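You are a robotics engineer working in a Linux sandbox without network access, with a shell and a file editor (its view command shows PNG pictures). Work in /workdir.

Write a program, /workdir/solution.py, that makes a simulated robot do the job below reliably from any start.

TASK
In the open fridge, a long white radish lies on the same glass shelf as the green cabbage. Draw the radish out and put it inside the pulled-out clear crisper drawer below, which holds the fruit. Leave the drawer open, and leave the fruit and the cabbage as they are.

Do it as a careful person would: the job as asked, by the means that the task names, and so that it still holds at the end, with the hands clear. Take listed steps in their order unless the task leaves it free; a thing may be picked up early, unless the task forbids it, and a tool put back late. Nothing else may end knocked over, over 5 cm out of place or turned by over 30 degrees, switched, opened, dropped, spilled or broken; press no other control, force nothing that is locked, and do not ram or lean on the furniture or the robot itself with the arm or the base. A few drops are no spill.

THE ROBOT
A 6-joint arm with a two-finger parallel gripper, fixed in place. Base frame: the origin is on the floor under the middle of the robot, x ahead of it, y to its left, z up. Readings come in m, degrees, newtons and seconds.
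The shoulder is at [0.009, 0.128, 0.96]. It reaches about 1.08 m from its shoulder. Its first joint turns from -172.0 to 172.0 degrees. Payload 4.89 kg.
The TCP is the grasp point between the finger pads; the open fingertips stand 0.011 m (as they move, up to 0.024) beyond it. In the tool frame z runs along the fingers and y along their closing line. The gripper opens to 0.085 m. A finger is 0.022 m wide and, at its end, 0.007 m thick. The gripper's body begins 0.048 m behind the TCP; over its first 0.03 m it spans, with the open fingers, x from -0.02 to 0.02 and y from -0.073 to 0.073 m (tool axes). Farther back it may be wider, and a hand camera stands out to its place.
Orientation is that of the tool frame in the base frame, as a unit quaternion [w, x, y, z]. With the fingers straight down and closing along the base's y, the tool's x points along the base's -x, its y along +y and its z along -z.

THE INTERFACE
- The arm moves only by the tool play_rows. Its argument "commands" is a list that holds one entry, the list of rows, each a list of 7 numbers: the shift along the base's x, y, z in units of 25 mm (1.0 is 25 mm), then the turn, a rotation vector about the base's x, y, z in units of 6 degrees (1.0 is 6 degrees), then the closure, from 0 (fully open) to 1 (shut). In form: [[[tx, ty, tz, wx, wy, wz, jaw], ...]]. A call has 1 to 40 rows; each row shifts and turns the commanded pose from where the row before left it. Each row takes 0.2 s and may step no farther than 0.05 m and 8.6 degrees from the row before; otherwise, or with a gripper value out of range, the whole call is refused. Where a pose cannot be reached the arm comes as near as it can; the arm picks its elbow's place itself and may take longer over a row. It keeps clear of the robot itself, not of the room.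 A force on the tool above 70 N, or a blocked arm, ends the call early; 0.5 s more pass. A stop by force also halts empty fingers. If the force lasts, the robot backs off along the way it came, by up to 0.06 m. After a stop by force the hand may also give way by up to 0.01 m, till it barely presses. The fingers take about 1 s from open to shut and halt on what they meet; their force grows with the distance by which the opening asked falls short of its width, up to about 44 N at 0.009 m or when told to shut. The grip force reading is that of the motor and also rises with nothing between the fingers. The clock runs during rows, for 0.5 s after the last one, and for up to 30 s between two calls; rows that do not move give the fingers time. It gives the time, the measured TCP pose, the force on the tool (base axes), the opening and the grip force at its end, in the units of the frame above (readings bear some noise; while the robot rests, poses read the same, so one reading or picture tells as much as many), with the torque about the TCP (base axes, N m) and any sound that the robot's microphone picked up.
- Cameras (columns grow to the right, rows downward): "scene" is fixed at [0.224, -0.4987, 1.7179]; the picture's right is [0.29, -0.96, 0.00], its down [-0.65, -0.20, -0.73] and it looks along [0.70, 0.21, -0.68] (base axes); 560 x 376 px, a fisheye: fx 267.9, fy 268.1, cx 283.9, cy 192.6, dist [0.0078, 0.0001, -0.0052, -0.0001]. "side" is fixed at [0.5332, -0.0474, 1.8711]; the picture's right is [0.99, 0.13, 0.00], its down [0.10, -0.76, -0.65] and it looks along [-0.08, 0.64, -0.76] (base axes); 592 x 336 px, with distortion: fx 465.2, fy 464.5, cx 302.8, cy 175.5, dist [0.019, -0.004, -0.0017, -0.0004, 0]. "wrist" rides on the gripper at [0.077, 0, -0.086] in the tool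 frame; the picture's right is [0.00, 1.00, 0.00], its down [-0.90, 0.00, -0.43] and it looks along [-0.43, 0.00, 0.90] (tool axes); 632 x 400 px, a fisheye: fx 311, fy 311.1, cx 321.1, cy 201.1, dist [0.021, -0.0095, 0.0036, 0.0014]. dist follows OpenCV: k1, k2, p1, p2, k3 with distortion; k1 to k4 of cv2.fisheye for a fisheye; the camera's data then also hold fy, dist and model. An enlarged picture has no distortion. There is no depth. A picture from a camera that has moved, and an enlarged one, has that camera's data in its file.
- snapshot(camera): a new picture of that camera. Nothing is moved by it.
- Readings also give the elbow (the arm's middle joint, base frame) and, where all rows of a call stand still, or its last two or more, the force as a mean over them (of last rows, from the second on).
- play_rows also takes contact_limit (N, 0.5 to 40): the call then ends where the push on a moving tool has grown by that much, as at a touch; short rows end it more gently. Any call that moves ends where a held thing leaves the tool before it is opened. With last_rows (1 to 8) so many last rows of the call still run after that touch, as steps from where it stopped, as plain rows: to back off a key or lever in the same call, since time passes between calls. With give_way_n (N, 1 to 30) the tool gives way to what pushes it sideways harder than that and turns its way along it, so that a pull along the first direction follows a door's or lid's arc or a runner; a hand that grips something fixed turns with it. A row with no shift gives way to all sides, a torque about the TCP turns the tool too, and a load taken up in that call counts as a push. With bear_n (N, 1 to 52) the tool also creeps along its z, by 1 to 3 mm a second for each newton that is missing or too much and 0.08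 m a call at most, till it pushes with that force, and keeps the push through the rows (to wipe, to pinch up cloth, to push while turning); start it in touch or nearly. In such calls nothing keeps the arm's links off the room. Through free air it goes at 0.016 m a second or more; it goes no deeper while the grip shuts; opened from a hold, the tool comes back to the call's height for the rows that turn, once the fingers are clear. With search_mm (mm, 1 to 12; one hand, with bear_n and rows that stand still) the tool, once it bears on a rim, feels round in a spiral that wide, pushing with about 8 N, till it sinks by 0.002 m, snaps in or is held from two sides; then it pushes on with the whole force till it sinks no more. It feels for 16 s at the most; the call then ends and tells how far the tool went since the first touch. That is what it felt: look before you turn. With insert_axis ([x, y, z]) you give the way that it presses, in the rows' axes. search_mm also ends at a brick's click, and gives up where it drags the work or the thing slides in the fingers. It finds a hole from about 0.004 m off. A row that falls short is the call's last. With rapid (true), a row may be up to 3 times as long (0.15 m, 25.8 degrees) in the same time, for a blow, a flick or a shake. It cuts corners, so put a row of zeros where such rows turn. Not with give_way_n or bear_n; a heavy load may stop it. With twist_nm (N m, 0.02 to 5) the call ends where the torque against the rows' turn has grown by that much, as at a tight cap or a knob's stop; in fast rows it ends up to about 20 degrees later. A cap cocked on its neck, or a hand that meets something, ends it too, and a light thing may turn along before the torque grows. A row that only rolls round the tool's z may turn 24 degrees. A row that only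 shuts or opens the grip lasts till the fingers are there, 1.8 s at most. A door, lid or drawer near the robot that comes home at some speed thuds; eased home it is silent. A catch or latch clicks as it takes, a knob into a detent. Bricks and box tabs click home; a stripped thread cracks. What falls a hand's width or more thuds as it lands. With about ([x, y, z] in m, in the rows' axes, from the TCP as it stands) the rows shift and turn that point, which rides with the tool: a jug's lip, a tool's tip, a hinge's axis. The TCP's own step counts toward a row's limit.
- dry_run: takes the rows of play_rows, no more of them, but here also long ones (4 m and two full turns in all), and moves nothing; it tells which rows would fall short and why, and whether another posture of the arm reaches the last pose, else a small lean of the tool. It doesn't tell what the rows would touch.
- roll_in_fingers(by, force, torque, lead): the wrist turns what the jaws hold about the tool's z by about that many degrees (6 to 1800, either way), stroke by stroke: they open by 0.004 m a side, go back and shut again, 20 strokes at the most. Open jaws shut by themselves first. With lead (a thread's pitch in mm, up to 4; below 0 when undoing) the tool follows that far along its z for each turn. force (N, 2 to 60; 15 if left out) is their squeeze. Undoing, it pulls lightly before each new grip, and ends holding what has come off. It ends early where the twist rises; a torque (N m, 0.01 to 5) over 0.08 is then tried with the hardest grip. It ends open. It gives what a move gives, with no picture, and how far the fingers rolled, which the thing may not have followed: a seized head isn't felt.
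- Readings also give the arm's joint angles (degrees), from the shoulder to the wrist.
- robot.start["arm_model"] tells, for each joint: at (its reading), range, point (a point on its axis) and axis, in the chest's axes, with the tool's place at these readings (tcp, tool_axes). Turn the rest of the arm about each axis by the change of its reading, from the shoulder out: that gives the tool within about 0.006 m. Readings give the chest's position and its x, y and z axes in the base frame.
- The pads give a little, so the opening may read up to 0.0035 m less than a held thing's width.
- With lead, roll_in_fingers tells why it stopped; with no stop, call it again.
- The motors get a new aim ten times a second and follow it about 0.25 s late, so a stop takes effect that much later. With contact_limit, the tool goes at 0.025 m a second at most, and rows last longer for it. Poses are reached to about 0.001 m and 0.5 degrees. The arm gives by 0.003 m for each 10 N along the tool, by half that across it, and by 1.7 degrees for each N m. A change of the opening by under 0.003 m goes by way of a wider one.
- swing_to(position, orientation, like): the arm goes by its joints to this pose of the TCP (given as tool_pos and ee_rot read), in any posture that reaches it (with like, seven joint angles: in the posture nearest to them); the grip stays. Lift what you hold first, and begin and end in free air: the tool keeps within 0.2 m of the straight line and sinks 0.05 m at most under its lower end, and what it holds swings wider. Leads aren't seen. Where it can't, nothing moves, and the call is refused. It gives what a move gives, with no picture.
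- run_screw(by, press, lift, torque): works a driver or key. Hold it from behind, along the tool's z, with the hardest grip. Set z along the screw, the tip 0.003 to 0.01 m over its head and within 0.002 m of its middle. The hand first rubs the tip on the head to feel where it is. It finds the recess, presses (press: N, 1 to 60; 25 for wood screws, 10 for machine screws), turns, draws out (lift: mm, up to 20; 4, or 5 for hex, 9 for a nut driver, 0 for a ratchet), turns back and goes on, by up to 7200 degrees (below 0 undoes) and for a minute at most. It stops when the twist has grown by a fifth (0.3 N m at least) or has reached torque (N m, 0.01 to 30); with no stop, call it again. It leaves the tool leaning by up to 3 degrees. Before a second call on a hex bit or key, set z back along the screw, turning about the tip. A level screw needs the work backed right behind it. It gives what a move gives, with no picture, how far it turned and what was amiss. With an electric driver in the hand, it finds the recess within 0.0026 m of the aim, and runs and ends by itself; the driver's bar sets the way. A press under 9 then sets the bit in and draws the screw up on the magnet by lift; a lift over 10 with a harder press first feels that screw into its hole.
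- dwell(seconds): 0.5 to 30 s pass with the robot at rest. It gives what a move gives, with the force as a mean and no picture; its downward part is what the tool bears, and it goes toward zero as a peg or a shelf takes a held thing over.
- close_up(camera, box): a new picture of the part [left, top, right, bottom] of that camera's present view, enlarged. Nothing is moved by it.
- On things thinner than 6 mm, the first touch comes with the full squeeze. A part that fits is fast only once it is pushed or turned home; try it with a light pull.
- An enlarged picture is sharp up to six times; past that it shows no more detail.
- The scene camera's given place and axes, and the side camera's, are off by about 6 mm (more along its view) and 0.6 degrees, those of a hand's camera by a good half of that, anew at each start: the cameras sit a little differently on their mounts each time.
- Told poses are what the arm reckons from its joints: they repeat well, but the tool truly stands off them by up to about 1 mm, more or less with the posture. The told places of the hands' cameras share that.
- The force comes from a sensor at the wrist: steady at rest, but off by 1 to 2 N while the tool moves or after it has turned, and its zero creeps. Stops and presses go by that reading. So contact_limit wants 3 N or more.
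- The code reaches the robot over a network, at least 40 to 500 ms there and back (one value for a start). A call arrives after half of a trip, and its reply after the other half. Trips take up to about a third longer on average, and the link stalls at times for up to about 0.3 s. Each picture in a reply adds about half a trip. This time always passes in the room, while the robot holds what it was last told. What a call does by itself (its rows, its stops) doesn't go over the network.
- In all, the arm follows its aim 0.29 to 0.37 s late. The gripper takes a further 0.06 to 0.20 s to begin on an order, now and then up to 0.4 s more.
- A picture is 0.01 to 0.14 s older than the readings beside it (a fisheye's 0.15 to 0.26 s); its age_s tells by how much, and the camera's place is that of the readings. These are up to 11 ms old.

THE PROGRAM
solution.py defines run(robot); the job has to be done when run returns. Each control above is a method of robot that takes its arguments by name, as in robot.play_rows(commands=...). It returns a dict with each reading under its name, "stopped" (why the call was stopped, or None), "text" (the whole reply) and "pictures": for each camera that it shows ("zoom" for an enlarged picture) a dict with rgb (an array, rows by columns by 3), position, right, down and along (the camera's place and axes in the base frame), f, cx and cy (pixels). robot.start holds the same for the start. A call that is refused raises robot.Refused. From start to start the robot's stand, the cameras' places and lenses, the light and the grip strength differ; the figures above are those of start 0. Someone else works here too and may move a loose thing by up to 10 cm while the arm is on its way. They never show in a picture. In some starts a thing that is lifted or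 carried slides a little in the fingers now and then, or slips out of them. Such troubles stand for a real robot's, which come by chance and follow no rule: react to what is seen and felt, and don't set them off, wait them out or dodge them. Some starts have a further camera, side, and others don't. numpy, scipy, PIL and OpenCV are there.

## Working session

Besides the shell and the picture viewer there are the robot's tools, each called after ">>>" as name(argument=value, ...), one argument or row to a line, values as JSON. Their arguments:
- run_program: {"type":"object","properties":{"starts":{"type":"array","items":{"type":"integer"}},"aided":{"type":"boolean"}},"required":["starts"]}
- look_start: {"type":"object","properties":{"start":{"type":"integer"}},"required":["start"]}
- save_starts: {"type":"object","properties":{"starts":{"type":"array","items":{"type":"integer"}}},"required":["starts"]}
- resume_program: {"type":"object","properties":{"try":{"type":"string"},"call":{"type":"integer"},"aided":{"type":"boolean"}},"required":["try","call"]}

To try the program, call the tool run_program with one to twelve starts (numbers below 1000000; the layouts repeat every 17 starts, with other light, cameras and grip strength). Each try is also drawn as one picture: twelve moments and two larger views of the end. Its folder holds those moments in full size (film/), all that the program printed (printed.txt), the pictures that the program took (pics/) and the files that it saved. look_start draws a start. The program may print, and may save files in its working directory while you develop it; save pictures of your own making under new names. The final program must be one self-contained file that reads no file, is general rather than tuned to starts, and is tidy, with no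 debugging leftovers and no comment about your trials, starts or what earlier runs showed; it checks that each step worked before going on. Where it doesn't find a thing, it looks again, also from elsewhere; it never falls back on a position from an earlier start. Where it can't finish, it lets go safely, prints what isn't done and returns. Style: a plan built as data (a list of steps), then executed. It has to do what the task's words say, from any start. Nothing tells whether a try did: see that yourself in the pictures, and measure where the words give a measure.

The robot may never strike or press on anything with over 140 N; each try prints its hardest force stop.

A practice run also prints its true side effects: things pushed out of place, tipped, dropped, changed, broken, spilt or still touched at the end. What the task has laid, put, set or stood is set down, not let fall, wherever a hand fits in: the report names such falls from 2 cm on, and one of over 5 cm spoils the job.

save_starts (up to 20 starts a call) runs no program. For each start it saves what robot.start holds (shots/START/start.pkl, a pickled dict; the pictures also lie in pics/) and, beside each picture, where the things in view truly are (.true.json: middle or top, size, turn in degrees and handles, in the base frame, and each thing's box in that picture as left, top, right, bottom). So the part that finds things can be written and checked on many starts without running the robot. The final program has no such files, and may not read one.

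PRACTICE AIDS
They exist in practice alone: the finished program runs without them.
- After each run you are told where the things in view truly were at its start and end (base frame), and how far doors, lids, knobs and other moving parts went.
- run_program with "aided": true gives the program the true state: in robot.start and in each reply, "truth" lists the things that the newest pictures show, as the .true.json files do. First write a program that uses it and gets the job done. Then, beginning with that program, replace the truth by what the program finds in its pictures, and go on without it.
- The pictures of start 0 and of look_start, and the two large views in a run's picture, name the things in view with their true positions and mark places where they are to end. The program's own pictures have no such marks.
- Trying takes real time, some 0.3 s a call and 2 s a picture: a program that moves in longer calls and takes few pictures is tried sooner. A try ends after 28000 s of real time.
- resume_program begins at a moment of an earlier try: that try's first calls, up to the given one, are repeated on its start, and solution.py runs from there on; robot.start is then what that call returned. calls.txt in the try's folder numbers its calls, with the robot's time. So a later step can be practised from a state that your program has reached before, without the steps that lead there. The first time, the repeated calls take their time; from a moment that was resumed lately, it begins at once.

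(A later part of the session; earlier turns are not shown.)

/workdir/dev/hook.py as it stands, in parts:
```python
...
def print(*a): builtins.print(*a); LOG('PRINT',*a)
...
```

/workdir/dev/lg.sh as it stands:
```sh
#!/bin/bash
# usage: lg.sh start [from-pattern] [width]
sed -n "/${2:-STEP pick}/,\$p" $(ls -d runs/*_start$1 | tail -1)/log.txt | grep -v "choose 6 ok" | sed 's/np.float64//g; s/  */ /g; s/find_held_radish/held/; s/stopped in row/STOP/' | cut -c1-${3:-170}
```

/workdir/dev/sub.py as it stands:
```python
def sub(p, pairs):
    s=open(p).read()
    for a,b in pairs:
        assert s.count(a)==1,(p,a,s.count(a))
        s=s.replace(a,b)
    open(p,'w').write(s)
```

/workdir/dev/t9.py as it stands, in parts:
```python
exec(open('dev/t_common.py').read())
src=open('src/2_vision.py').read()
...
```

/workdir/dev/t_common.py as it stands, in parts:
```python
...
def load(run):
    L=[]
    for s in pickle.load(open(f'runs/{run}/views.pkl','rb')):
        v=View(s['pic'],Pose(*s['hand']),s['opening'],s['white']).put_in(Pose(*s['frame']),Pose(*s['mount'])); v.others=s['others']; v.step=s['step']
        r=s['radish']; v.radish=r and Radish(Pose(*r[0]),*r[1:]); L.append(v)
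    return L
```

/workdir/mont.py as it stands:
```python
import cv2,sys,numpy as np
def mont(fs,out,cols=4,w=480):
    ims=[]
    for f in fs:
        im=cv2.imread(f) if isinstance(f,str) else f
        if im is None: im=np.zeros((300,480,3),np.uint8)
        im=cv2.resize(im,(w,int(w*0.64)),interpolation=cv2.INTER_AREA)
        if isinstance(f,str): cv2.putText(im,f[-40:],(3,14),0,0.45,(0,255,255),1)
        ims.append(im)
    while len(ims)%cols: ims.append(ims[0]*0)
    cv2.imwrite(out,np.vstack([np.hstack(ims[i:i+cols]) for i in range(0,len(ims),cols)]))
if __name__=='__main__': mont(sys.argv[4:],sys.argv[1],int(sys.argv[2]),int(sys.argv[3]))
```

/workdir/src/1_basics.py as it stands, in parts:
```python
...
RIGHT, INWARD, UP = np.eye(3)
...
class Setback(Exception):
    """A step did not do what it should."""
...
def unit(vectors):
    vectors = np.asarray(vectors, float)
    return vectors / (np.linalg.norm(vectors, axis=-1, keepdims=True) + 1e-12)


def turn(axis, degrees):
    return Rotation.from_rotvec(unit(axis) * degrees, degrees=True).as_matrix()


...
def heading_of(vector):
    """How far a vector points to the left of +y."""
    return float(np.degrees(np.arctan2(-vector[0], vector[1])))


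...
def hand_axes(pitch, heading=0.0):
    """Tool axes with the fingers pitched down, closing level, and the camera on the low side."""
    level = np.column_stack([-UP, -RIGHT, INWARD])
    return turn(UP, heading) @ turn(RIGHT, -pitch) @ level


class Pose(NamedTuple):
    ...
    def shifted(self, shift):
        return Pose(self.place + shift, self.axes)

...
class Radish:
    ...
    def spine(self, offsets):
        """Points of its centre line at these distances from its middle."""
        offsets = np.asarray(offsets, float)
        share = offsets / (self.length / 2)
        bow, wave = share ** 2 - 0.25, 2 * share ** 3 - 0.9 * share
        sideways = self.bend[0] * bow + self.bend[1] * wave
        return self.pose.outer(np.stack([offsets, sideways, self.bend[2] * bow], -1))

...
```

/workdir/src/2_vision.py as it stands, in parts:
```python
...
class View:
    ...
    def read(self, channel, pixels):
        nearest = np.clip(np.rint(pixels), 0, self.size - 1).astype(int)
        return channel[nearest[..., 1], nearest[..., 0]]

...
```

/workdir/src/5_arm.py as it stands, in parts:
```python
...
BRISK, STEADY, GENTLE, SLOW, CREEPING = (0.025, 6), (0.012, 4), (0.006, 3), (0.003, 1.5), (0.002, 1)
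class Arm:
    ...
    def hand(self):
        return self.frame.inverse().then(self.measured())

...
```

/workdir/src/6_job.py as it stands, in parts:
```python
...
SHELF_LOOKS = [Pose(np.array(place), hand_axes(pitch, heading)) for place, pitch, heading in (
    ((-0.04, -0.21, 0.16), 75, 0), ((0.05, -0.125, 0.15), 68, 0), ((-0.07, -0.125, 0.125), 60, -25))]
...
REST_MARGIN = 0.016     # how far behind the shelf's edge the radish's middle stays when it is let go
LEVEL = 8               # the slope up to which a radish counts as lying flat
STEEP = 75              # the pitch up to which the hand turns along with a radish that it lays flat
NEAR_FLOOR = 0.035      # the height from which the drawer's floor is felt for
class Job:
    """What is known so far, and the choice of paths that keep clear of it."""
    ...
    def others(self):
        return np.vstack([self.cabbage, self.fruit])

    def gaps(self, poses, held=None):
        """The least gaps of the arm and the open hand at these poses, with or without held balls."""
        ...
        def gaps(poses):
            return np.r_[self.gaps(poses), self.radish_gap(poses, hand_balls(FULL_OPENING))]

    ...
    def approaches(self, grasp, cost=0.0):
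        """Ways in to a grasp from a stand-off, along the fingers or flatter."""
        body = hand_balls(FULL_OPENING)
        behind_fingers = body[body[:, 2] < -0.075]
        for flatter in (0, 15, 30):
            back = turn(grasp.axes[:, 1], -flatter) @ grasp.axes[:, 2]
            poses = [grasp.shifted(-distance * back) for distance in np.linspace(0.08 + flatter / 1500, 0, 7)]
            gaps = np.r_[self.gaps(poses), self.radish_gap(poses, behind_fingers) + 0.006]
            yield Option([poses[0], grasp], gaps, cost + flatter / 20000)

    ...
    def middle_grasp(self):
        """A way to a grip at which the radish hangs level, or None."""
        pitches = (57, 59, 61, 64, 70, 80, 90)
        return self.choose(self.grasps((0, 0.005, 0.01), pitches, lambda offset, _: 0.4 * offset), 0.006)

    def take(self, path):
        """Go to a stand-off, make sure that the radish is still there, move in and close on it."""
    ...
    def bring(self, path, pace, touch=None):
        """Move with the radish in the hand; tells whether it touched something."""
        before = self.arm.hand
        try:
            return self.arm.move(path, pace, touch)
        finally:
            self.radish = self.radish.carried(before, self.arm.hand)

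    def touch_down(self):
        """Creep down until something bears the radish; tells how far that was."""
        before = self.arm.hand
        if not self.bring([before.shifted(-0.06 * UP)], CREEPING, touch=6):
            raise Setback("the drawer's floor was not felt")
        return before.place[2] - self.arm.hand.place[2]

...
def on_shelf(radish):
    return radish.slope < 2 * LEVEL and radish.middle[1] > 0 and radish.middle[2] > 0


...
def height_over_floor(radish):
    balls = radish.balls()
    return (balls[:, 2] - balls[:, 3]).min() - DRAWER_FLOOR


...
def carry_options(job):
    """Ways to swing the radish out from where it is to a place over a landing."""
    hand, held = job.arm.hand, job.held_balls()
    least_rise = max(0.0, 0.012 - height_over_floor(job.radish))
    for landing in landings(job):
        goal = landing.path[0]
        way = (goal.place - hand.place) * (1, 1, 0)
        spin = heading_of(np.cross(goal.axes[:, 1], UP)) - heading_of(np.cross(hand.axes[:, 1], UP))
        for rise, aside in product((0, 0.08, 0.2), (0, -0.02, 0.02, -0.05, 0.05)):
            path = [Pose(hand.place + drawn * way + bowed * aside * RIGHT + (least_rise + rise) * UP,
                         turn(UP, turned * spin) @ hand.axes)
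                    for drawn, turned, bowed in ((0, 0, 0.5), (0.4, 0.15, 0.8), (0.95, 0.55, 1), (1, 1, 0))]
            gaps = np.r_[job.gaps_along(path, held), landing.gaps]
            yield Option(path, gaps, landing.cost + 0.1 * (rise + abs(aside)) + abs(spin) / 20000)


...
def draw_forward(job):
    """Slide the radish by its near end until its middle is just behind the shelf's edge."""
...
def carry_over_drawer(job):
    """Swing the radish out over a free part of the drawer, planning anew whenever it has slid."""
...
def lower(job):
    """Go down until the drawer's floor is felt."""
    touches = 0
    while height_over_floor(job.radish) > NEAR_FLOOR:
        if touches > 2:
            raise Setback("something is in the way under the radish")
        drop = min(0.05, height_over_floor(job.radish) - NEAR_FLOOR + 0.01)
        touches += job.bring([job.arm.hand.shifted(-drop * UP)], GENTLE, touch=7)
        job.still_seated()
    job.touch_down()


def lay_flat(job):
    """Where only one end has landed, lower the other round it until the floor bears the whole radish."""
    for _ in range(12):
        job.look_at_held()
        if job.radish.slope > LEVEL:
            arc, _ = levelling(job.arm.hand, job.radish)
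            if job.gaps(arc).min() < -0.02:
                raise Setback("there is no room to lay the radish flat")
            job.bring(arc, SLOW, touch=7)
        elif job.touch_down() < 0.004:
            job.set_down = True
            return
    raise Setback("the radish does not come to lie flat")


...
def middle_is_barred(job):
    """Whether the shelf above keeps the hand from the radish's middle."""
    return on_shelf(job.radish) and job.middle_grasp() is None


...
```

>>> run_program(
  starts=[35,36,37,38,39,40],
  aided=true,
)

```text
start 35: the program ran to its end; ended at 284 s after 202 calls; force stops 0; side effects: none; picture: runs/017_start35/film.png
truly, at the start (base frame, m): white radish middle [0.691, 0.546, 1.198], turned -138.0 degrees; crisper top [0.532, 0.461, 0.989], turned -45.0 degrees; lower right door bin middle [0.539, 0.007, 1.302], turned 72.0 degrees; upper left door bin middle [0.054, 0.498, 1.432], turned -173.0 degrees; upper right door bin middle [0.539, 0.007, 1.507], turned 72.0 degrees; orange middle [0.453, 0.376, 1.026], turned 27.0 degrees; apple middle [0.4, 0.424, 1.021], turned -25.0 degrees; orange middle [0.502, 0.323, 1.024], turned 95.0 degrees; crisper drawer middle [0.49, 0.42, 1.049], slid to 0.25 (shut 0.0, open 0.25); right fridge door middle [0.621, 0.01, 1.337], turned to 117.0 degrees (shut 0.0, open 125.0); left fridge door middle [0.072, 0.578, 1.336], turned to 128.0 degrees (shut 0.0, open 130.0); orange middle [0.327, 0.496, 1.023], turned -45.0 degrees; orange middle [0.559, 0.277, 1.023], turned 165.0 degrees
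truly, at the end (base frame, m): white radish middle [0.525, 0.46, 1.026], turned 138.0 degrees; crisper top [0.532, 0.461, 0.989], turned -45.0 degrees; crisper drawer middle [0.49, 0.42, 1.049], slid to 0.25 (shut 0.0, open 0.25); orange middle [0.453, 0.376, 1.026], turned 27.0 degrees; apple middle [0.401, 0.424, 1.02], turned -25.0 degrees; orange middle [0.502, 0.323, 1.024], turned 95.0 degrees; orange middle [0.327, 0.496, 1.023], turned -45.0 degrees; orange middle [0.559, 0.277, 1.023], turned 165.0 degrees; glass shelf middle [0.711, 0.641, 1.367], turned -45.0 degrees; cabbage middle [0.79, 0.48, 1.245], turned -45.0 degrees; leaf scrap middle [0.605, 0.418, 0.982], turned -45.0 degrees; glass shelf middle [0.711, 0.641, 1.495], turned -45.0 degrees; left fridge door middle [0.072, 0.578, 1.336], turned to 128.0 degrees (shut 0.0, open 130.0); upper left door bin middle [0.054, 0.498, 1.432], turned -173.0 degrees; glass shelf middle [0.721, 0.651, 1.159], turned -45.0 degrees; thermostat dial middle [0.667, 0.592, 1.63], turned to -22.5 degrees (shut -112.0, open 112.0)
truly, parts that move: crisper drawer slides from 0 (shut) to 250 (open) mm: 250 at the start, 249.9 to 250 on the way, 250 at the end; right fridge door turns from 0 (shut) to 125 (open) degrees: 117 at the start, 117 to 117 on the way, 117 at the end; left fridge door turns from 0 (shut) to 130 (open) degrees: 128 at the start, 128 to 128 on the way, 128 at the end; sealing strip turns from 0 (shut) to 90 (open) degrees: 90 at the start, 90 to 90 on the way, 90 at the end; thermostat dial turns from -112 (shut) to 112 (open) degrees: -22.5 at the start, -22.5 to -22.5 on the way, -22.5 at the end; upper freezer drawer slides from 0 (shut) to 360 (open) mm: 0 at the start, 0 to 0 on the way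, 0 at the end
The radish slid in the fingers and now slopes by 73 degrees.
Could not lay it flat: the radish does not come to lie flat.
While letting go: the radish does not come to lie flat.
Done: the radish lies in the open crisper drawer.

start 36: the program ran to its end; ended at 132 s after 116 calls; force stops 0; side effects: none; picture: runs/017_start36/film.png
truly, at the start (base frame, m): white radish middle [0.585, 0.581, 1.198], turned -138.0 degrees; crisper top [0.425, 0.497, 0.989], turned -45.0 degrees; lower right door bin middle [0.433, 0.042, 1.302], turned 72.0 degrees; upper right door bin middle [0.433, 0.042, 1.507], turned 72.0 degrees; right fridge door middle [0.515, 0.045, 1.337], turned to 117.0 degrees (shut 0.0, open 125.0); orange middle [0.347, 0.412, 1.026], turned 27.0 degrees; orange middle [0.395, 0.358, 1.024], turned 95.0 degrees; crisper drawer middle [0.384, 0.455, 1.049], slid to 0.25 (shut 0.0, open 0.25); apple middle [0.294, 0.459, 1.021], turned -25.0 degrees; orange middle [0.453, 0.313, 1.023], turned 165.0 degrees; orange middle [0.221, 0.531, 1.023], turned -45.0 degrees; upper left door bin middle [-0.052, 0.533, 1.432], turned -173.0 degrees; left fridge door middle [-0.034, 0.613, 1.336], turned to 128.0 degrees (shut 0.0, open 130.0)
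truly, at the end (base frame, m): white radish middle [0.426, 0.487, 1.026], turned 141.0 degrees; crisper top [0.425, 0.497, 0.989], turned -45.0 degrees; crisper drawer middle [0.384, 0.455, 1.049], slid to 0.25 (shut 0.0, open 0.25); orange middle [0.346, 0.411, 1.026], turned 27.0 degrees; apple middle [0.292, 0.462, 1.02], turned -32.0 degrees; orange middle [0.395, 0.358, 1.024], turned 95.0 degrees; orange middle [0.221, 0.531, 1.023], turned -45.0 degrees; orange middle [0.453, 0.312, 1.023], turned 165.0 degrees; glass shelf middle [0.605, 0.676, 1.367], turned -45.0 degrees; leaf crumb middle [0.452, 0.535, 0.982], turned -45.0 degrees; cabbage middle [0.685, 0.518, 1.245], turned -46.0 degrees; leaf scrap middle [0.499, 0.453, 0.982], turned -45.0 degrees; glass shelf middle [0.605, 0.677, 1.495], turned -45.0 degrees; left fridge door middle [-0.034, 0.613, 1.336], turned to 128.0 degrees (shut 0.0, open 130.0); upper left door bin middle [-0.052, 0.533, 1.432], turned -173.0 degrees; glass shelf middle [0.618, 0.689, 1.159], turned -45.0 degrees
truly, parts that move: right fridge door turns from 0 (shut) to 125 (open) degrees: 117 at the start, 117 to 117 on the way, 117 at the end; crisper drawer slides from 0 (shut) to 250 (open) mm: 250 at the start, 248.3 to 250 on the way, 250 at the end; left fridge door turns from 0 (shut) to 130 (open) degrees: 128 at the start, 128 to 128 on the way, 128 at the end; upper freezer drawer slides from 0 (shut) to 360 (open) mm: 0 at the start, 0 to 0 on the way, 0 at the end
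Could not carry it over the drawer: injected drop.
Done: the radish lies in the open crisper drawer.

start 37: the program ran to its end; ended at 138 s after 116 calls; force stops 0; side effects: radish was dropped, not set down; white radish was let fall 18 cm into its place; picture: runs/017_start37/film.png
truly, at the start (base frame, m): white radish middle [0.62, 0.546, 1.198], turned -138.0 degrees; crisper top [0.461, 0.461, 0.989], turned -45.0 degrees; upper left door bin middle [-0.017, 0.498, 1.432], turned -173.0 degrees; orange middle [0.382, 0.376, 1.026], turned 27.0 degrees; apple middle [0.33, 0.424, 1.021], turned -25.0 degrees; crisper drawer middle [0.419, 0.419, 1.049], slid to 0.25 (shut 0.0, open 0.25); left fridge door middle [0.001, 0.578, 1.336], turned to 128.0 degrees (shut 0.0, open 130.0); orange middle [0.431, 0.323, 1.024], turned 95.0 degrees; orange middle [0.257, 0.496, 1.023], turned -45.0 degrees; lower right door bin middle [0.468, 0.007, 1.302], turned 72.0 degrees; upper right door bin middle [0.468, 0.007, 1.507], turned 72.0 degrees; orange middle [0.489, 0.277, 1.023], turned 165.0 degrees; right fridge door middle [0.55, 0.01, 1.337], turned to 117.0 degrees (shut 0.0, open 125.0); sealing strip middle [-0.139, 0.502, 1.318], turned to 90.0 degrees (shut 0.0, open 90.0); lower left door bin middle [-0.017, 0.498, 1.077], turned -173.0 degrees; leaf scrap middle [0.471, 0.416, 0.982], turned -45.0 degrees
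truly, at the end (base frame, m): white radish middle [0.458, 0.459, 1.026], turned 138.0 degrees; crisper top [0.461, 0.462, 0.989], turned -45.0 degrees; crisper drawer middle [0.42, 0.42, 1.049], slid to 0.2492 (shut 0.0, open 0.25); orange middle [0.383, 0.377, 1.026], turned 27.0 degrees; apple middle [0.33, 0.424, 1.02], turned -25.0 degrees; orange middle [0.431, 0.323, 1.024], turned 95.0 degrees; orange middle [0.257, 0.496, 1.023], turned -45.0 degrees; orange middle [0.489, 0.278, 1.023], turned 165.0 degrees; leaf scrap middle [0.471, 0.416, 0.982], turned -45.0 degrees; glass shelf middle [0.64, 0.641, 1.367], turned -45.0 degrees; cabbage middle [0.719, 0.48, 1.245], turned -45.0 degrees; leaf crumb middle [0.487, 0.5, 0.982], turned -45.0 degrees; glass shelf middle [0.641, 0.641, 1.495], turned -45.0 degrees; left fridge door middle [0.001, 0.578, 1.336], turned to 128.0 degrees (shut 0.0, open 130.0); upper left door bin middle [-0.017, 0.498, 1.432], turned -173.0 degrees; glass shelf middle [0.65, 0.651, 1.159], turned -45.0 degrees
truly, parts that move: crisper drawer slides from 0 (shut) to 250 (open) mm: 250 at the start, 249.2 to 250 on the way, 249.2 at the end; left fridge door turns from 0 (shut) to 130 (open) degrees: 128 at the start, 128 to 128 on the way, 128 at the end; right fridge door turns from 0 (shut) to 125 (open) degrees: 117 at the start, 117 to 117 on the way, 117 at the end; sealing strip turns from 0 (shut) to 90 (open) degrees: 90 at the start, 90 to 90 on the way, 90 at the end; upper freezer drawer slides from 0 (shut) to 360 (open) mm: 0 at the start, 0 to 0 on the way, 0 at the end
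Could not carry it over the drawer: injected drop.
Done: the radish lies in the open crisper drawer.

start 38: the program ran to its end; ended at 145 s after 116 calls; force stops 0; side effects: radish was dropped, not set down; white radish was let fall 17 cm into its place; picture: runs/017_start38/film.png
truly, at the start (base frame, m): white radish middle [0.656, 0.581, 1.198], turned -138.0 degrees; crisper top [0.496, 0.497, 0.989], turned -45.0 degrees; lower right door bin middle [0.503, 0.042, 1.302], turned 72.0 degrees; upper right door bin middle [0.503, 0.042, 1.507], turned 72.0 degrees; right fridge door middle [0.585, 0.045, 1.337], turned to 117.0 degrees (shut 0.0, open 125.0); orange middle [0.524, 0.313, 1.023], turned 165.0 degrees; orange middle [0.466, 0.358, 1.024], turned 95.0 degrees
truly, at the end (base frame, m): white radish middle [0.493, 0.495, 1.027], turned 138.0 degrees; crisper top [0.497, 0.497, 0.989], turned -45.0 degrees; crisper drawer middle [0.455, 0.455, 1.049], slid to 0.2492 (shut 0.0, open 0.25); orange middle [0.418, 0.412, 1.026], turned 27.0 degrees; apple middle [0.366, 0.46, 1.02], turned -22.0 degrees; orange middle [0.467, 0.359, 1.024], turned 95.0 degrees; orange middle [0.292, 0.531, 1.023], turned -45.0 degrees; orange middle [0.524, 0.313, 1.023], turned 165.0 degrees; glass shelf middle [0.675, 0.676, 1.367], turned -45.0 degrees; cabbage middle [0.754, 0.516, 1.245], turned -45.0 degrees; leaf scrap middle [0.57, 0.453, 0.982], turned -45.0 degrees; glass shelf middle [0.676, 0.677, 1.495], turned -45.0 degrees; left fridge door middle [0.036, 0.613, 1.336], turned to 128.0 degrees (shut 0.0, open 130.0); upper left door bin middle [0.018, 0.534, 1.432], turned -173.0 degrees; glass shelf middle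 [0.685, 0.686, 1.159], turned -45.0 degrees; lower right door bin middle [0.503, 0.042, 1.302], turned 72.0 degrees
truly, parts that move: right fridge door turns from 0 (shut) to 125 (open) degrees: 117 at the start, 117 to 117 on the way, 117 at the end; crisper drawer slides from 0 (shut) to 250 (open) mm: 250 at the start, 249.2 to 250 on the way, 249.2 at the end; left fridge door turns from 0 (shut) to 130 (open) degrees: 128 at the start, 128 to 128 on the way, 128 at the end; upper freezer drawer slides from 0 (shut) to 360 (open) mm: 0 at the start, 0 to 0 on the way, 0 at the end
Could not carry it over the drawer: injected drop.
Done: the radish lies in the open crisper drawer.

start 39: the program ran to its end; ended at 139 s after 116 calls; force stops 0; side effects: radish was dropped, not set down; white radish was let fall 16 cm into its place; picture: runs/017_start39/film.png
truly, at the start (base frame, m): white radish middle [0.55, 0.546, 1.198], turned -138.0 degrees; crisper top [0.39, 0.461, 0.989], turned -45.0 degrees; crisper drawer middle [0.349, 0.419, 1.049], slid to 0.25 (shut 0.0, open 0.25); orange middle [0.311, 0.376, 1.026], turned 27.0 degrees; apple middle [0.259, 0.424, 1.021], turned -25.0 degrees; orange middle [0.36, 0.323, 1.024], turned 95.0 degrees; orange middle [0.186, 0.495, 1.023], turned -45.0 degrees; orange middle [0.418, 0.277, 1.023], turned 165.0 degrees; leaf scrap middle [0.401, 0.416, 0.982], turned -45.0 degrees; leaf scrap middle [0.306, 0.502, 0.982], turned -45.0 degrees; leaf crumb middle [0.417, 0.499, 0.982], turned -45.0 degrees; leaf scrap middle [0.464, 0.418, 0.982], turned -45.0 degrees; cabbage middle [0.648, 0.48, 1.245], turned -45.0 degrees; lower right door bin middle [0.397, 0.007,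 1.302], turned 72.0 degrees; glass shelf middle [0.579, 0.65, 1.159], turned -45.0 degrees; glass shelf middle [0.57, 0.64, 1.367], turned -45.0 degrees
truly, at the end (base frame, m): white radish middle [0.385, 0.459, 1.026], turned 137.0 degrees; crisper top [0.39, 0.461, 0.989], turned -45.0 degrees; crisper drawer middle [0.349, 0.419, 1.049], slid to 0.25 (shut 0.0, open 0.25); orange middle [0.311, 0.376, 1.026], turned 27.0 degrees; apple middle [0.259, 0.424, 1.02], turned -25.0 degrees; orange middle [0.36, 0.323, 1.024], turned 95.0 degrees; orange middle [0.186, 0.495, 1.023], turned -45.0 degrees; orange middle [0.418, 0.277, 1.023], turned 165.0 degrees; leaf scrap middle [0.401, 0.416, 0.982], turned -45.0 degrees; glass shelf middle [0.57, 0.64, 1.367], turned -45.0 degrees; cabbage middle [0.648, 0.48, 1.245], turned -45.0 degrees; leaf scrap middle [0.464, 0.418, 0.982], turned -45.0 degrees; glass shelf middle [0.57, 0.641, 1.495], turned -45.0 degrees; left fridge door middle [-0.069, 0.578, 1.336], turned to 128.0 degrees (shut 0.0, open 130.0); upper left door bin middle [-0.088, 0.498, 1.432], turned -173.0 degrees; glass shelf middle [0.579, 0.65, 1.159], turned -45.0 degrees
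truly, parts that move: crisper drawer slides from 0 (shut) to 250 (open) mm: 250 at the start, 249.9 to 250 on the way, 250 at the end; right fridge door turns from 0 (shut) to 125 (open) degrees: 117 at the start, 117 to 117 on the way, 117 at the end; left fridge door turns from 0 (shut) to 130 (open) degrees: 128 at the start, 128 to 128 on the way, 128 at the end; thermostat dial turns from -112 (shut) to 112 (open) degrees: -22.5 at the start, -22.5 to -22.5 on the way, -22.5 at the end; upper freezer drawer slides from 0 (shut) to 360 (open) mm: 0 at the start, 0 to 0 on the way, 0 at the end
Could not carry it over the drawer: injected drop.
Done: the radish lies in the open crisper drawer.

start 40: the program ran to its end; ended at 179 s after 149 calls; force stops 0; side effects: none; picture: runs/017_start40/film.png
truly, at the start (base frame, m): white radish middle [0.726, 0.581, 1.198], turned -138.0 degrees; crisper top [0.567, 0.497, 0.989], turned -45.0 degrees; upper left door bin middle [0.089, 0.534, 1.432], turned -173.0 degrees; sealing strip middle [-0.033, 0.537, 1.318], turned to 90.0 degrees (shut 0.0, open 90.0); left fridge door middle [0.107, 0.613, 1.336], turned to 128.0 degrees (shut 0.0, open 130.0); lower left door bin middle [0.089, 0.534, 1.077], turned -173.0 degrees
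truly, at the end (base frame, m): white radish middle [0.531, 0.518, 1.025], turned 142.0 degrees; crisper drawer middle [0.525, 0.455, 1.049], slid to 0.2499 (shut 0.0, open 0.25); orange middle [0.488, 0.412, 1.026], turned 27.0 degrees; apple middle [0.436, 0.459, 1.02], turned -25.0 degrees; orange middle [0.537, 0.358, 1.024], turned 95.0 degrees; orange middle [0.363, 0.531, 1.023], turned -45.0 degrees; orange middle [0.595, 0.313, 1.023], turned 165.0 degrees; glass shelf middle [0.746, 0.676, 1.367], turned -45.0 degrees; cabbage middle [0.825, 0.516, 1.245], turned -45.0 degrees; leaf scrap middle [0.641, 0.453, 0.982], turned -45.0 degrees; left fridge door middle [0.107, 0.613, 1.336], turned to 128.0 degrees (shut 0.0, open 130.0); glass shelf middle [0.747, 0.677, 1.495], turned -45.0 degrees; upper left door bin middle [0.089, 0.534, 1.432], turned -173.0 degrees; glass shelf middle [0.756, 0.686, 1.159], turned -45.0 degrees; lower right door bin middle [0.574, 0.042, 1.302], turned 72.0 degrees; right fridge door middle [0.656, 0.045, 1.337], turned to 117.0 degrees (shut 0.0, open 125.0)
truly, parts that move: sealing strip turns from 0 (shut) to 90 (open) degrees: 90 at the start, 90 to 90 on the way, 90 at the end; left fridge door turns from 0 (shut) to 130 (open) degrees: 128 at the start, 128 to 128 on the way, 128 at the end; crisper drawer slides from 0 (shut) to 250 (open) mm: 250 at the start, 249.9 to 250 on the way, 249.9 at the end; right fridge door turns from 0 (shut) to 125 (open) degrees: 117 at the start, 117 to 117 on the way, 117 at the end; upper freezer drawer slides from 0 (shut) to 360 (open) mm: 0 at the start, 0 to 0 on the way, 0 at the end
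Could not draw the radish to the shelf's edge: the radish is no longer where it was seen.
The radish slid in the fingers and now slopes by 44 degrees.
Could not lower it into the drawer: the drawer's floor was not felt.
Done: the radish lies in the open crisper drawer.
```

```bash
cd /workdir && dev/lg.sh 35 "STEP lower" 110 | grep -v "confirm\|choose" | head -42; echo ======; dev/lg.sh 36 "injected" 150 | sed -n '/find_radish/,/STEP let/p' | head -48
```

```text
STEP lower it into the drawer
 t 98.8 31 [ -42. -125. 58.] p58 h-90 F [ 0.1 0.4 -5.1] w 0.0703 30.7 STOP 5: the force on the tool changed by
 TRUE white radish [ -35. -130. -38.] (158.0, 79)
STEP lay it flat
 held #15 mid [ -44. -133. -35.] head -72 slope 71 hf 9 0.91
 t 102.7 40 [ -31. -125. 58.] p62 h-90 F [ 0.8 0.4 -2.3] w 0.0703 30.1 STOP 6: the force on the tool changed b
 TRUE white radish [ -28. -130. -39.] (154.0, 77)
 held #16 mid [ -38. -133. -35.] head -74 slope 67 hf 12 0.91
 t 106.8 40 [ -17. -124. 56.] p66 h-90 F [-0. 0.3 -4.8] w 0.0703 30.8 STOP 7: the force on the tool changed by
 TRUE white radish [ -21. -130. -40.] (150.0, 73)
 held #17 mid [ -31. -133. -35.] head -76 slope 64 hf 15 0.91
 t 110.5 40 [ -9. -125. 56.] p69 h-90 F [ 1.5 0.8 -1.1] w 0.0703 30.8 STOP 5: the force on the tool changed by
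 TRUE white radish [ -16. -130. -41.] (148.0, 71)
 held #18 mid [ -27. -133. -34.] head -77 slope 61 hf 18 0.9
 t 114.6 40 [ 4. -124. 54.] p72 h-90 F [-0.9 0.1 -6. ] w 0.0703 30.8 STOP 7: the force on the tool changed by 
 TRUE white radish [ -8. -130. -43.] (147.0, 68)
 held #19 mid [ -18. -133. -36.] head -78 slope 58 hf 19 0.91
 t 118.5 40 [ 14. -124. 51.] p73 h-90 F [ 1.8 -0.4 -3.8] w 0.0703 30.3 STOP 6: the force on the tool changed b
 TRUE white radish [ -2. -130. -45.] (146.0, 65)
 held #20 mid [ -10. -132. -38.] head -79 slope 58 hf 17 0.93
 t 122.8 40 [ 28. -125. 46.] p74 h-90 F [-0.3 -0.3 -4.6] w 0.0703 30.6 STOP 8: the force on the tool changed b
 TRUE white radish [ 6. -130. -48.] (144.0, 61)
 held #21 mid [ 2. -131. -43.] head -81 slope 56 hf 14 0.94
 t 126.9 40 [ 42. -125. 40.] p74 h-90 F [ 2. -0.3 -3.3] w 0.0703 29.9 STOP 8: the force on the tool changed by
 TRUE white radish [ 15. -130. -52.] (143.0, 58)
 held #22 mid [ 13. -129. -50.] head -83 slope 55 hf 8 0.95
 t 137.8 40 [ 126. -125. -40.] p75 h-90 F [-0.3 -1.1 -4.4] w 0.0692 26.4 
 TRUE white radish [ 59. -127. -99.] (139.0, 25)
 t 143.4 23 [ 151. -126. -101.] p75 h-90 F [ 1.8 0.1 -3.9] w 0.0681 29.2 
 TRUE white radish [ 73. -127. -135.] (137.0, 10)
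 held #23 mid [ 56. -124. -144.] head 89 slope 12 hf -21 0.97
 t 147.6 13 [ 151. -126. -101.] p75 h-90 F [-0.2 -0.1 -3.3] w 0.0681 29.2 STOP 3: the force on the tool change
 held #24 mid [ 56. -124. -143.] head 88 slope 11 hf -20 0.97
 t 150.8 12 [ 151. -126. -101.] p75 h-90 F [-1.1 -0.1 -2.5] w 0.0681 28.7 STOP 3: the force on the tool change
 held #25 mid [ 56. -124. -143.] head 88 slope 11 hf -20 0.97
 t 154.1 12 [ 151. -126. -101.] p75 h-90 F [-1.2 0.1 -2.6] w 0.0681 28.9 STOP 3: the force on the tool changed
 held #26 mid [ 57. -124. -143.] head 88 slope 11 hf -20 0.97
 t 157.4 12 [ 151. -126. -101.] p75 h-90 F [-1.1 -0. -3.1] w 0.0677 28.3 STOP 3: the force on the tool changed
PRINT Could not lay it flat: the radish does not come to lie flat.
 t 159.0 31 [ 151. -126. -101.] p75 h-90 F [-0.5 0.2 -2.1] w 0.0677 28.1 STOP 3: the force on the tool changed
 held #27 mid [ 57. -124. -143.] head 88 slope 11 hf -19 0.97
 t 162.4 12 [ 151. -126. -101.] p75 h-90 F [-0.6 -0. -2.9] w 0.0677 28.6 STOP 3: the force on the tool changed
======
 find_radish #15 mid [ 0. -68. -136.] head -36 slope 1 hf 2 0.94
 choose 42 ok (24, 11, (20.9), ['[-23. -98. -54.] p80 h-37', '[ -0. -68. -136.] p80 h-37']) 0.1
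STEP pick the radish up
 choose 42 ok (24, 11, (20.9), ['[-23. -98. -54.] p80 h-37', '[ -0. -68. -136.] p80 h-37']) 0.1
 t 91.7 8 [-21. -99. -55.] p80 h-37 F [ 0.3 -1.3 0.5] w 0.0851 0.0 
 confirm_radish #16 mid [ -1. -67. -136.] head -37 slope 1 hf 2 0.94
 t 97.2 15 [ 1. -69. -136.] p80 h-37 F [-0.3 0.1 -0.9] w 0.0851 0.1 
 t 99.1 1 [ 1. -68. -135.] p80 h-37 F [0. 0.6 2.1] w 0.0728 24.5 
 t 100.4 3 [ 3. -69. -123.] p80 h-37 F [-0.8 0.6 -8.8] w 0.0728 23.6 
 TRUE white radish [ 3. -71. -123.] (-170.0, 10)
 held #17 mid [ 3. -69. -124.] head -38 slope 1 hf 14 0.97
STEP carry it over the drawer
 choose 30 ok (3, 18, (-2.7), ['[ 3. -69. -123.] p80 h-37', '[ 2. -87. -123.] p80 h-45', '[ 1. -113. -123.] p80 h-66', '[ 1. -115. -123.] p80 h-90']) 
 t 104.8 3 [ 5. -88. -119.] p80 h-45 F [1.8 4. 5.9] w 0.0721 23.4 
 TRUE white radish [ 8. -87. -135.] (-174.0, 11)
 TRUE apple [ -72. -230. -141.] (-32.0, 9)
 held #18 mid [ 5. -88. -127.] head -45 slope 4 hf 7 0.92
 t 107.9 6 [ 4. -113. -119.] p80 h-65 F [1.3 1.6 5.5] w 0.0721 23.7 
 TRUE white radish [ 8. -114. -135.] (165.0, 11)
 held #19 mid [ 5. -113. -132.] head -64 slope 5 hf 1 0.98
 t 111.1 6 [ 3. -116. -119.] p80 h-89 F [0.1 1.4 7.5] w 0.0717 24.2 
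 TRUE white radish [ 5. -118. -135.] (141.0, 11)
 held #20 mid [ 4. -116. -133.] head -87 slope 6 hf -1 0.98
STEP lower it into the drawer
 t 113.6 29 [ 3. -115. -119.] p80 h-89 F [-0.2 1.1 0.4] w 0.0721 24.3 STOP 3: the force on the tool changed by 
STEP lay it flat
 held #21 mid [ 4. -117. -134.] head -88 slope 5 hf -1 0.98
 t 116.1 31 [ 3. -116. -119.] p80 h-90 F [ 0.9 0.5 -0.1] w 0.0721 23.6 STOP 4: the force on the tool changed by 
STEP let go of it
 find_radish #24 mid [ 7. -116. -137.] head -86 slope 1 hf 1 0.94
PRINT Done: the radish lies in the open crisper drawer.
```

```bash
cd /workdir && dev/lg.sh 40 "INJECT" 150 | sed -n '/find_radish/,/STEP find/p' | grep -v confirm | head -70
```

```text
 find_radish #12 mid [-49. 56. 34.] head -7 slope 1 hf 171 0.94
 choose 0 NONE None 0.0
STEP draw the radish to the shelf's edge
 choose 63 ok (33, 4, (12.4), ['[-60. -80. 97.] p54 h-2', '[-59. -33. 32.] p54 h-2']) 0.1
 t 75.7 4 [-59. -80. 98.] p54 h-2 F [ 0.6 -0.5 0.2] w 0.0853 0.1 
 t 80.7 14 [-58. -34. 33.] p54 h-2 F [-0.5 -0.1 0.2] w 0.0853 0.1 
 t 82.8 1 [-58. -34. 34.] p54 h-2 F [-0.2 -0.2 1.1] w 0.064 31.3 
 held #14 mid [-47. 58. 33.] head -7 slope 2 hf 171 0.95
 choose 13 ok (13, 4, (9.7), ['[-58. -34. 37.] p54 h-2', '[-58. -76. 37.] p54 h-2']) 0.0
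 t 86.7 9 [-58. -76. 38.] p54 h-2 F [ 0.1 2.7 -3.1] w 0.064 31.8 
 TRUE white radish [-45. 18. 39.] (-139.0, 2)
 t 88.0 1 [-58. -78. 38.] p54 h-2 F [0.3 0.7 0. ] w 0.0853 0.0 
 TRUE white radish [-45. 17. 37.] (-139.0, 0)
 choose 3 ok (54, 22, (39.4), ['[ -59. -125. 103.] p54 h-2']) 0.0
 t 92.1 14 [ -59. -125. 104.] p54 h-2 F [-0. -0.6 0.1] w 0.0853 0.0 
STEP pick the radish up
 choose 30 ok (16, 5, (6.1), ['[-60. -85. 86.] p59 h-8', '[-49. 2. 37.] p59 h-8']) 0.1
 t 94.6 2 [-60. -85. 88.] p59 h-8 F [-0.5 0.1 0.3] w 0.0853 0.1 
 t 100.5 17 [-49. 2. 37.] p59 h-8 F [ 0.1 -0.6 0.4] w 0.0853 0.0 
 t 102.7 1 [-50. 2. 38.] p59 h-8 F [-1.9 -2.5 0.4] w 0.072 31.6 
 t 104.3 3 [-49. -9. 51.] p59 h-8 F [-0.6 -0.2 -8.2] w 0.072 31.5 
 TRUE white radish [-44. 5. 50.] (-139.0, 1)
 held #17 mid [-47. 1. 46.] head -7 slope 2 hf 184 0.96
STEP carry it over the drawer
 choose 30 ok (13, 4, (5.2), ['[-49. -9. 51.] p59 h-8', '[-33. -51. 51.] p59 h-20', '[ -12. -109. 51.] p59 h-53', '[ -10. -114. 51.] p59 h-90']) 0.8
 t 109.1 5 [-33. -51. 50.] p59 h-20 F [-0.2 0.6 -2.4] w 0.0733 31.5 
 TRUE white radish [-29. -55. 20.] (-146.0, 42)
 held #18 mid [-32. -52. 23.] head -15 slope 44 hf 95 0.98
PRINT The radish slid in the fingers and now slopes by 44 degrees.
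 choose 30 ok (19, 4, (9.8), ['[-33. -51. 49.] p59 h-20', '[-32. -77. 49.] p59 h-31', '[ -32. -112. 49.] p59 h-59', '[ -32. -115. 49.] p59 h-90']) 0.8
 t 113.9 4 [-32. -77. 48.] p59 h-31 F [ 0.6 0.4 -2.9] w 0.0733 32.0 
 TRUE white radish [-29. -81. 18.] (-157.0, 42)
 held #19 mid [-31. -77. 21.] head -26 slope 44 hf 94 0.98
 t 117.1 7 [ -31. -112. 47.] p59 h-58 F [-0.7 1. -2.4] w 0.0733 32.0 
 TRUE white radish [ -30. -116. 17.] (176.0, 42)
 held #20 mid [ -30. -113. 20.] head -54 slope 44 hf 93 0.96
 t 120.6 8 [ -31. -116. 47.] p59 h-90 F [-1.5 0.4 -3.2] w 0.0733 31.6 
 TRUE white radish [ -32. -120. 18.] (144.0, 42)
 held #21 mid [ -32. -118. 21.] head -85 slope 44 hf 93 0.97
STEP lower it into the drawer
 t 124.5 9 [ -30. -116. -4.] p59 h-90 F [ 0.9 0.5 -1.7] w 0.0733 32.1 
 TRUE white radish [ -32. -121. -34.] (144.0, 43)
 held #22 mid [ -31. -118. -30.] head -85 slope 45 hf 41 0.97
 t 127.0 3 [ -30. -117. -21.] p59 h-90 F [ 0.1 0.1 -2.2] w 0.0733 31.6 
 TRUE white radish [ -32. -121. -51.] (144.0, 43)
 held #23 mid [ -31. -119. -48.] head -85 slope 45 hf 23 0.97
 t 136.0 31 [ -30. -117. -82.] p59 h-90 F [-0.7 -0.6 -2. ] w 0.0729 31.8 
 TRUE white radish [ -39. -121. -106.] (142.0, 23)
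PRINT Could not lower it into the drawer: the drawer's floor was not felt.
 t 141.2 31 [ -30. -117. -115.] p59 h-90 F [ 1.3 0.4 -0.2] w 0.0725 31.6 STOP 23: the force on the tool changed b 
 TRUE white radish [ -42. -121. -136.] (143.0, 19)
 held #24 mid [ -66. -120. -138.] head -86 slope 3 hf -1 0.98
 t 145.2 31 [ -30. -117. -115.] p59 h-90 F [-0.6 -0.1 0.2] w 0.0725 31.4 STOP 3: the force on the tool changed by 
 t 146.7 1 [ -30. -117. -115.] p59 h-90 F [-0.7 -0.4 -0.2] w 0.0853 0.1 
 TRUE white radish [ -42. -122. -136.] (142.0, 22)
 choose 3 ok (-4, 9, (-4.4), ['[ -72. -119. -47.] p59 h-90']) 0.0
 t 150.8 14 [ -72. -119. -47.] p59 h-90 F [ 0.4 1.1 -0.5] w 0.0853 0.0 
STEP find the radish, the cabbage and the fruit
 find_radish #29 mid [ -40. -120. -136.] head -85 slope 1 hf 1 0.94
STEP let go of it
STEP check the drawer
 t 171.8 7 [ 59. -131. 125.] p90 h-0 F [ 2.7 -4.2 2.3] w 0.0853 0.0 
 t 175.6 5 [ -40. -161. 124.] p88 h-0 F [ 2.8 -4.1 2.4] w 0.0853 0.1 
 t 178.2 3 [ -40. -211. 160.] p75 h-0 F [ 1.8 -4.9 2. ] w 0.0853 0.1 
 find_radish #32 mid [ -39. -120. -137.] head -85 slope 1 hf 0 0.93
PRINT Done: the radish lies in the open crisper drawer.
```

```bash
cd /workdir && python - <<'E'
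import sys; sys.path.insert(0,'dev')
from sub import sub
sub('src/6_job.py',[
('''LEVEL = 8               # the slope up to which a radish counts as lying flat
''','''SHALLOW = 20            # the slope up to which a radish settles flat as the hand goes straight down
'''),
("radish.slope < 2 * LEVEL","radish.slope < SHALLOW"),
('''along the fingers or flatter."""''','''along the fingers, flatter or steeper."""'''),
("for flatter in (0, 15, 30):","for flatter in (0, 15, 30, -25):"),
("np.linspace(0.08 + flatter / 1500, 0, 7)]","np.linspace(0.08 + abs(flatter) / 1500, 0, 7)]"),
("cost + flatter / 20000)","cost + abs(flatter) / 20000)"),
('''    def touch_down(self):
        """Creep down until something bears the radish; tells how far that was."""
        before = self.arm.hand
        if not self.bring([before.shifted(-0.06 * UP)], CREEPING, touch=6):
            raise Setback("the drawer's floor was not felt")
''','''    def touch_down(self, depth):
        """Creep down by this much or until something bears the radish; tells how far that was."""
        before = self.arm.hand
        self.bring([before.shifted(-depth * UP)], CREEPING, touch=6)
'''),
("product((0, 0.08, 0.2), (0, -0.02","product((0, 0.05, 0.09, 0.2), (0, -0.02"),
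("landing.cost + 0.1 * (rise + abs(aside))","landing.cost + 0.06 * rise + 0.1 * abs(aside)"),
('''    """Go down until the drawer's floor is felt."""''','''    """Go down until the radish's lowest part is on the drawer's floor."""'''),
("    job.touch_down()\n","    job.touch_down(max(height_over_floor(job.radish), 0) + 0.015)\n"),
('''    """Where only one end has landed, lower the other round it until the floor bears the whole radish."""
    for _ in range(12):''','''    """Lower the radish, round its low end if it slopes, until the floor is felt to bear it."""
    for _ in range(20):'''),
("job.radish.slope > LEVEL:","job.radish.slope > SHALLOW:"),
("job.touch_down() < 0.004","job.touch_down(0.04) < 0.004"),
])
E
cat > dev/t10.py <<'E'
# dry planning of the whole job for moved radishes
exec(open('dev/t_common.py').read())
def ps(h):
    f=unit(np.cross(h.axes[:,1],UP)); return f'{(h.place*1000).round(0).astype(int).tolist()} p{np.degrees(np.arctan2(-h.axes[2,2],h.axes[:,2]@f)):.0f} h{heading_of(f):.0f}'
class FA:
    opening=0.085; load=9; holding=True
    def reaches(s,p): return True
    def move(s,p,pace,touch=None): s.hand=p[-1]; return False
    def look(s): return None
    def grip(s,c):
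        if c: s.log.append('grip '+ps(s.hand))
confirm_radish=lambda v,r,o:r; find_held_radish=lambda v,r,o:None
_c=Job.choose
def ch(s,options,least):
    options=list(options); p=_c(s,options,least); o=[o for o in options if o.path is p]
    if o: s.arm.least=min(s.arm.least,round(o[0].gaps.min()*1000))
    return p
Job.choose=ch
v=load('017_start37')[6]
for dx,dy,spin in ((0,0,0),(0,0.05,0),(0,0.1,0),(-0.07,0.07,0),(-0.1,0,0),(-0.05,-0.04,0),(-0.07,0.03,25),(-0.08,0.03,-25),(-0.09,0.02,45),(-0.1,0,-45)):
  for sh in ((-0.01,-0.82),(0.09,-0.67)):
    j=Job.__new__(Job); j.arm=FA(); j.arm.hand=SHELF_LOOKS[2]; j.arm.log=[]; j.arm.least=99; j.arm.shoulder=np.r_[sh,-0.2]; j.cabbage=v.others[:1]; j.fruit=v.others[1:]
    j.radish=replace(v.radish,pose=Pose(v.radish.middle+(dx,dy,0),turn(UP,spin)@v.radish.pose.axes))
    try:
        if middle_is_barred(j): draw_forward(j)
        j.arm.load=0; p=j.middle_grasp()
        if p is None: raise Setback('no middle grasp')
        j.take(p); j.bring([j.arm.hand.shifted((0,-0.01,0.013))],GENTLE); carry_over_drawer(j); j.arm.log.append('to '+ps(j.arm.hand))
    except Setback as e: j.arm.log.append(str(e))
    print(dx,dy,spin,sh[0],j.arm.least,'; '.join(j.arm.log))
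E
python dev/t10.py
```

```text
0 0 0 -0.01 11 grip [42, -32, 32] p54 h-1; grip [19, 6, 38] p57 h-6; to [-10, -115, 51] p57 h-90
0 0 0 0.09 11 grip [43, -17, 33] p54 h-2; grip [19, 6, 38] p57 h-6; to [-10, -115, 51] p57 h-90
0 0.05 0 -0.01 11 grip [42, 18, 32] p50 h-1; grip [19, 6, 38] p57 h-6; to [-10, -115, 51] p57 h-90
0 0.05 0 0.09 11 grip [42, 18, 32] p50 h-1; grip [19, 6, 38] p57 h-6; to [-10, -115, 51] p57 h-90
0 0.1 0 -0.01 99 the hand does not fit round the radish's near end
0 0.1 0 0.09 99 the hand does not fit round the radish's near end
-0.07 0.07 0 -0.01 11 grip [-27, 66, 33] p38 h-4; grip [-21, 6, 38] p57 h-6; to [-10, -115, 51] p57 h-90
-0.07 0.07 0 0.09 11 grip [-27, 66, 33] p38 h-4; grip [-21, 6, 38] p57 h-6; to [-10, -115, 51] p57 h-90
-0.1 0 0 -0.01 11 grip [-58, -32, 32] p54 h-1; grip [-51, 6, 38] p57 h-6; to [-10, -115, 51] p57 h-90
-0.1 0 0 0.09 11 grip [-58, -32, 32] p54 h-1; grip [-51, 6, 38] p57 h-6; to [-10, -115, 51] p57 h-90
-0.05 -0.04 0 -0.01 11 grip [-1, 8, 35] p57 h-6; to [-10, -115, 48] p57 h-90
-0.05 -0.04 0 0.09 11 grip [-1, 8, 35] p57 h-6; to [-10, -115, 48] p57 h-90
-0.07 0.03 25 -0.01 11 grip [0, 29, 33] p50 h21; grip [-19, 6, 38] p57 h3; to [-10, -115, 51] p57 h-90
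-0.07 0.03 25 0.09 11 grip [0, 29, 33] p50 h21; grip [-19, 6, 38] p57 h3; to [-10, -115, 51] p57 h-90
-0.08 0.03 -25 -0.01 11 grip [-75, 11, 32] p50 h-26; grip [-32, 6, 38] p57 h-12; to [-10, -115, 51] p57 h-90
-0.08 0.03 -25 0.09 11 grip [-75, 11, 32] p50 h-26; grip [-32, 6, 38] p57 h-12; to [-10, -115, 51] p57 h-90
-0.09 0.02 45 -0.01 99 the hand does not fit round the radish's near end
-0.09 0.02 45 0.09 99 the hand does not fit round the radish's near end
-0.1 0 -45 -0.01 99 the hand does not fit round the radish's near end
-0.1 0 -45 0.09 99 the hand does not fit round the radish's near end
```

```bash
cd /workdir && cat > dev/t11.py <<'E'
exec(open('dev/t10.py').read().split("for dx,dy,spin")[0])
for dx,dy,spin in ((0,0.1,0),(0,0.08,0),(-0.03,0.095,0),(-0.09,0.02,45),(-0.1,0,-45)):
    j=Job.__new__(Job); j.arm=FA(); j.arm.shoulder=np.r_[0.04,-0.75,-0.2]; j.cabbage=v.others[:1]; j.fruit=v.others[1:]
    j.radish=replace(v.radish,pose=Pose(v.radish.middle+(dx,dy,0),turn(UP,spin)@v.radish.pose.axes)); R=[]
    for way,off,pitch,skew in product((1,-1),(0.075,0.09,0.105,0.115),range(26,63,4),(-25,-12,0,12,25)):
        b,p,a=j.radish.spine(way*(np.array([-0.06,0,0.06])-off)); g=Pose(p,hand_axes(pitch,heading_of(a-b)+skew))
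        if j.gaps([g]).min()>-0.01:
            o=max(j.approaches(g),key=lambda o:o.gaps.min()); R.append((round(o.gaps.min()*1000),int(o.gaps.argmin()),off,pitch,skew))
    print(dx,dy,spin,sorted(R)[::-1][:6])
E
python dev/t11.py
```

```text
0 0.1 0 [(18, 4, 0.115, 46, -25), (18, 4, 0.115, 42, -25), (18, 4, 0.115, 38, -25), (18, 4, 0.115, 34, -25), (18, 4, 0.115, 30, -25), (16, 16, 0.105, 42, -25)]
0 0.08 0 [(18, 16, 0.09, 38, -25), (18, 16, 0.09, 34, -25), (18, 16, 0.09, 30, -25), (18, 4, 0.115, 50, -12), (18, 4, 0.115, 50, -25), (18, 4, 0.115, 46, -12)]
-0.03 0.095 0 [(19, 4, 0.09, 38, 0), (19, 4, 0.09, 38, -12), (19, 4, 0.09, 38, -25), (19, 4, 0.09, 34, 0), (19, 4, 0.09, 34, -12), (19, 4, 0.09, 34, -25)]
-0.09 0.02 45 [(15, 1, 0.075, 46, -25), (11, 5, 0.075, 54, -25), (11, 1, 0.09, 50, -25), (9, 0, 0.105, 54, -25), (8, 5, 0.09, 58, -25), (8, 5, 0.075, 38, -25)]
-0.1 0 -45 [(13, 5, 0.105, 62, 25), (12, 9, 0.115, 58, 25), (11, 9, 0.115, 62, 25), (11, 9, 0.09, 58, 25), (11, 5, 0.075, 50, 25), (10, 9, 0.075, 54, 25)]
```

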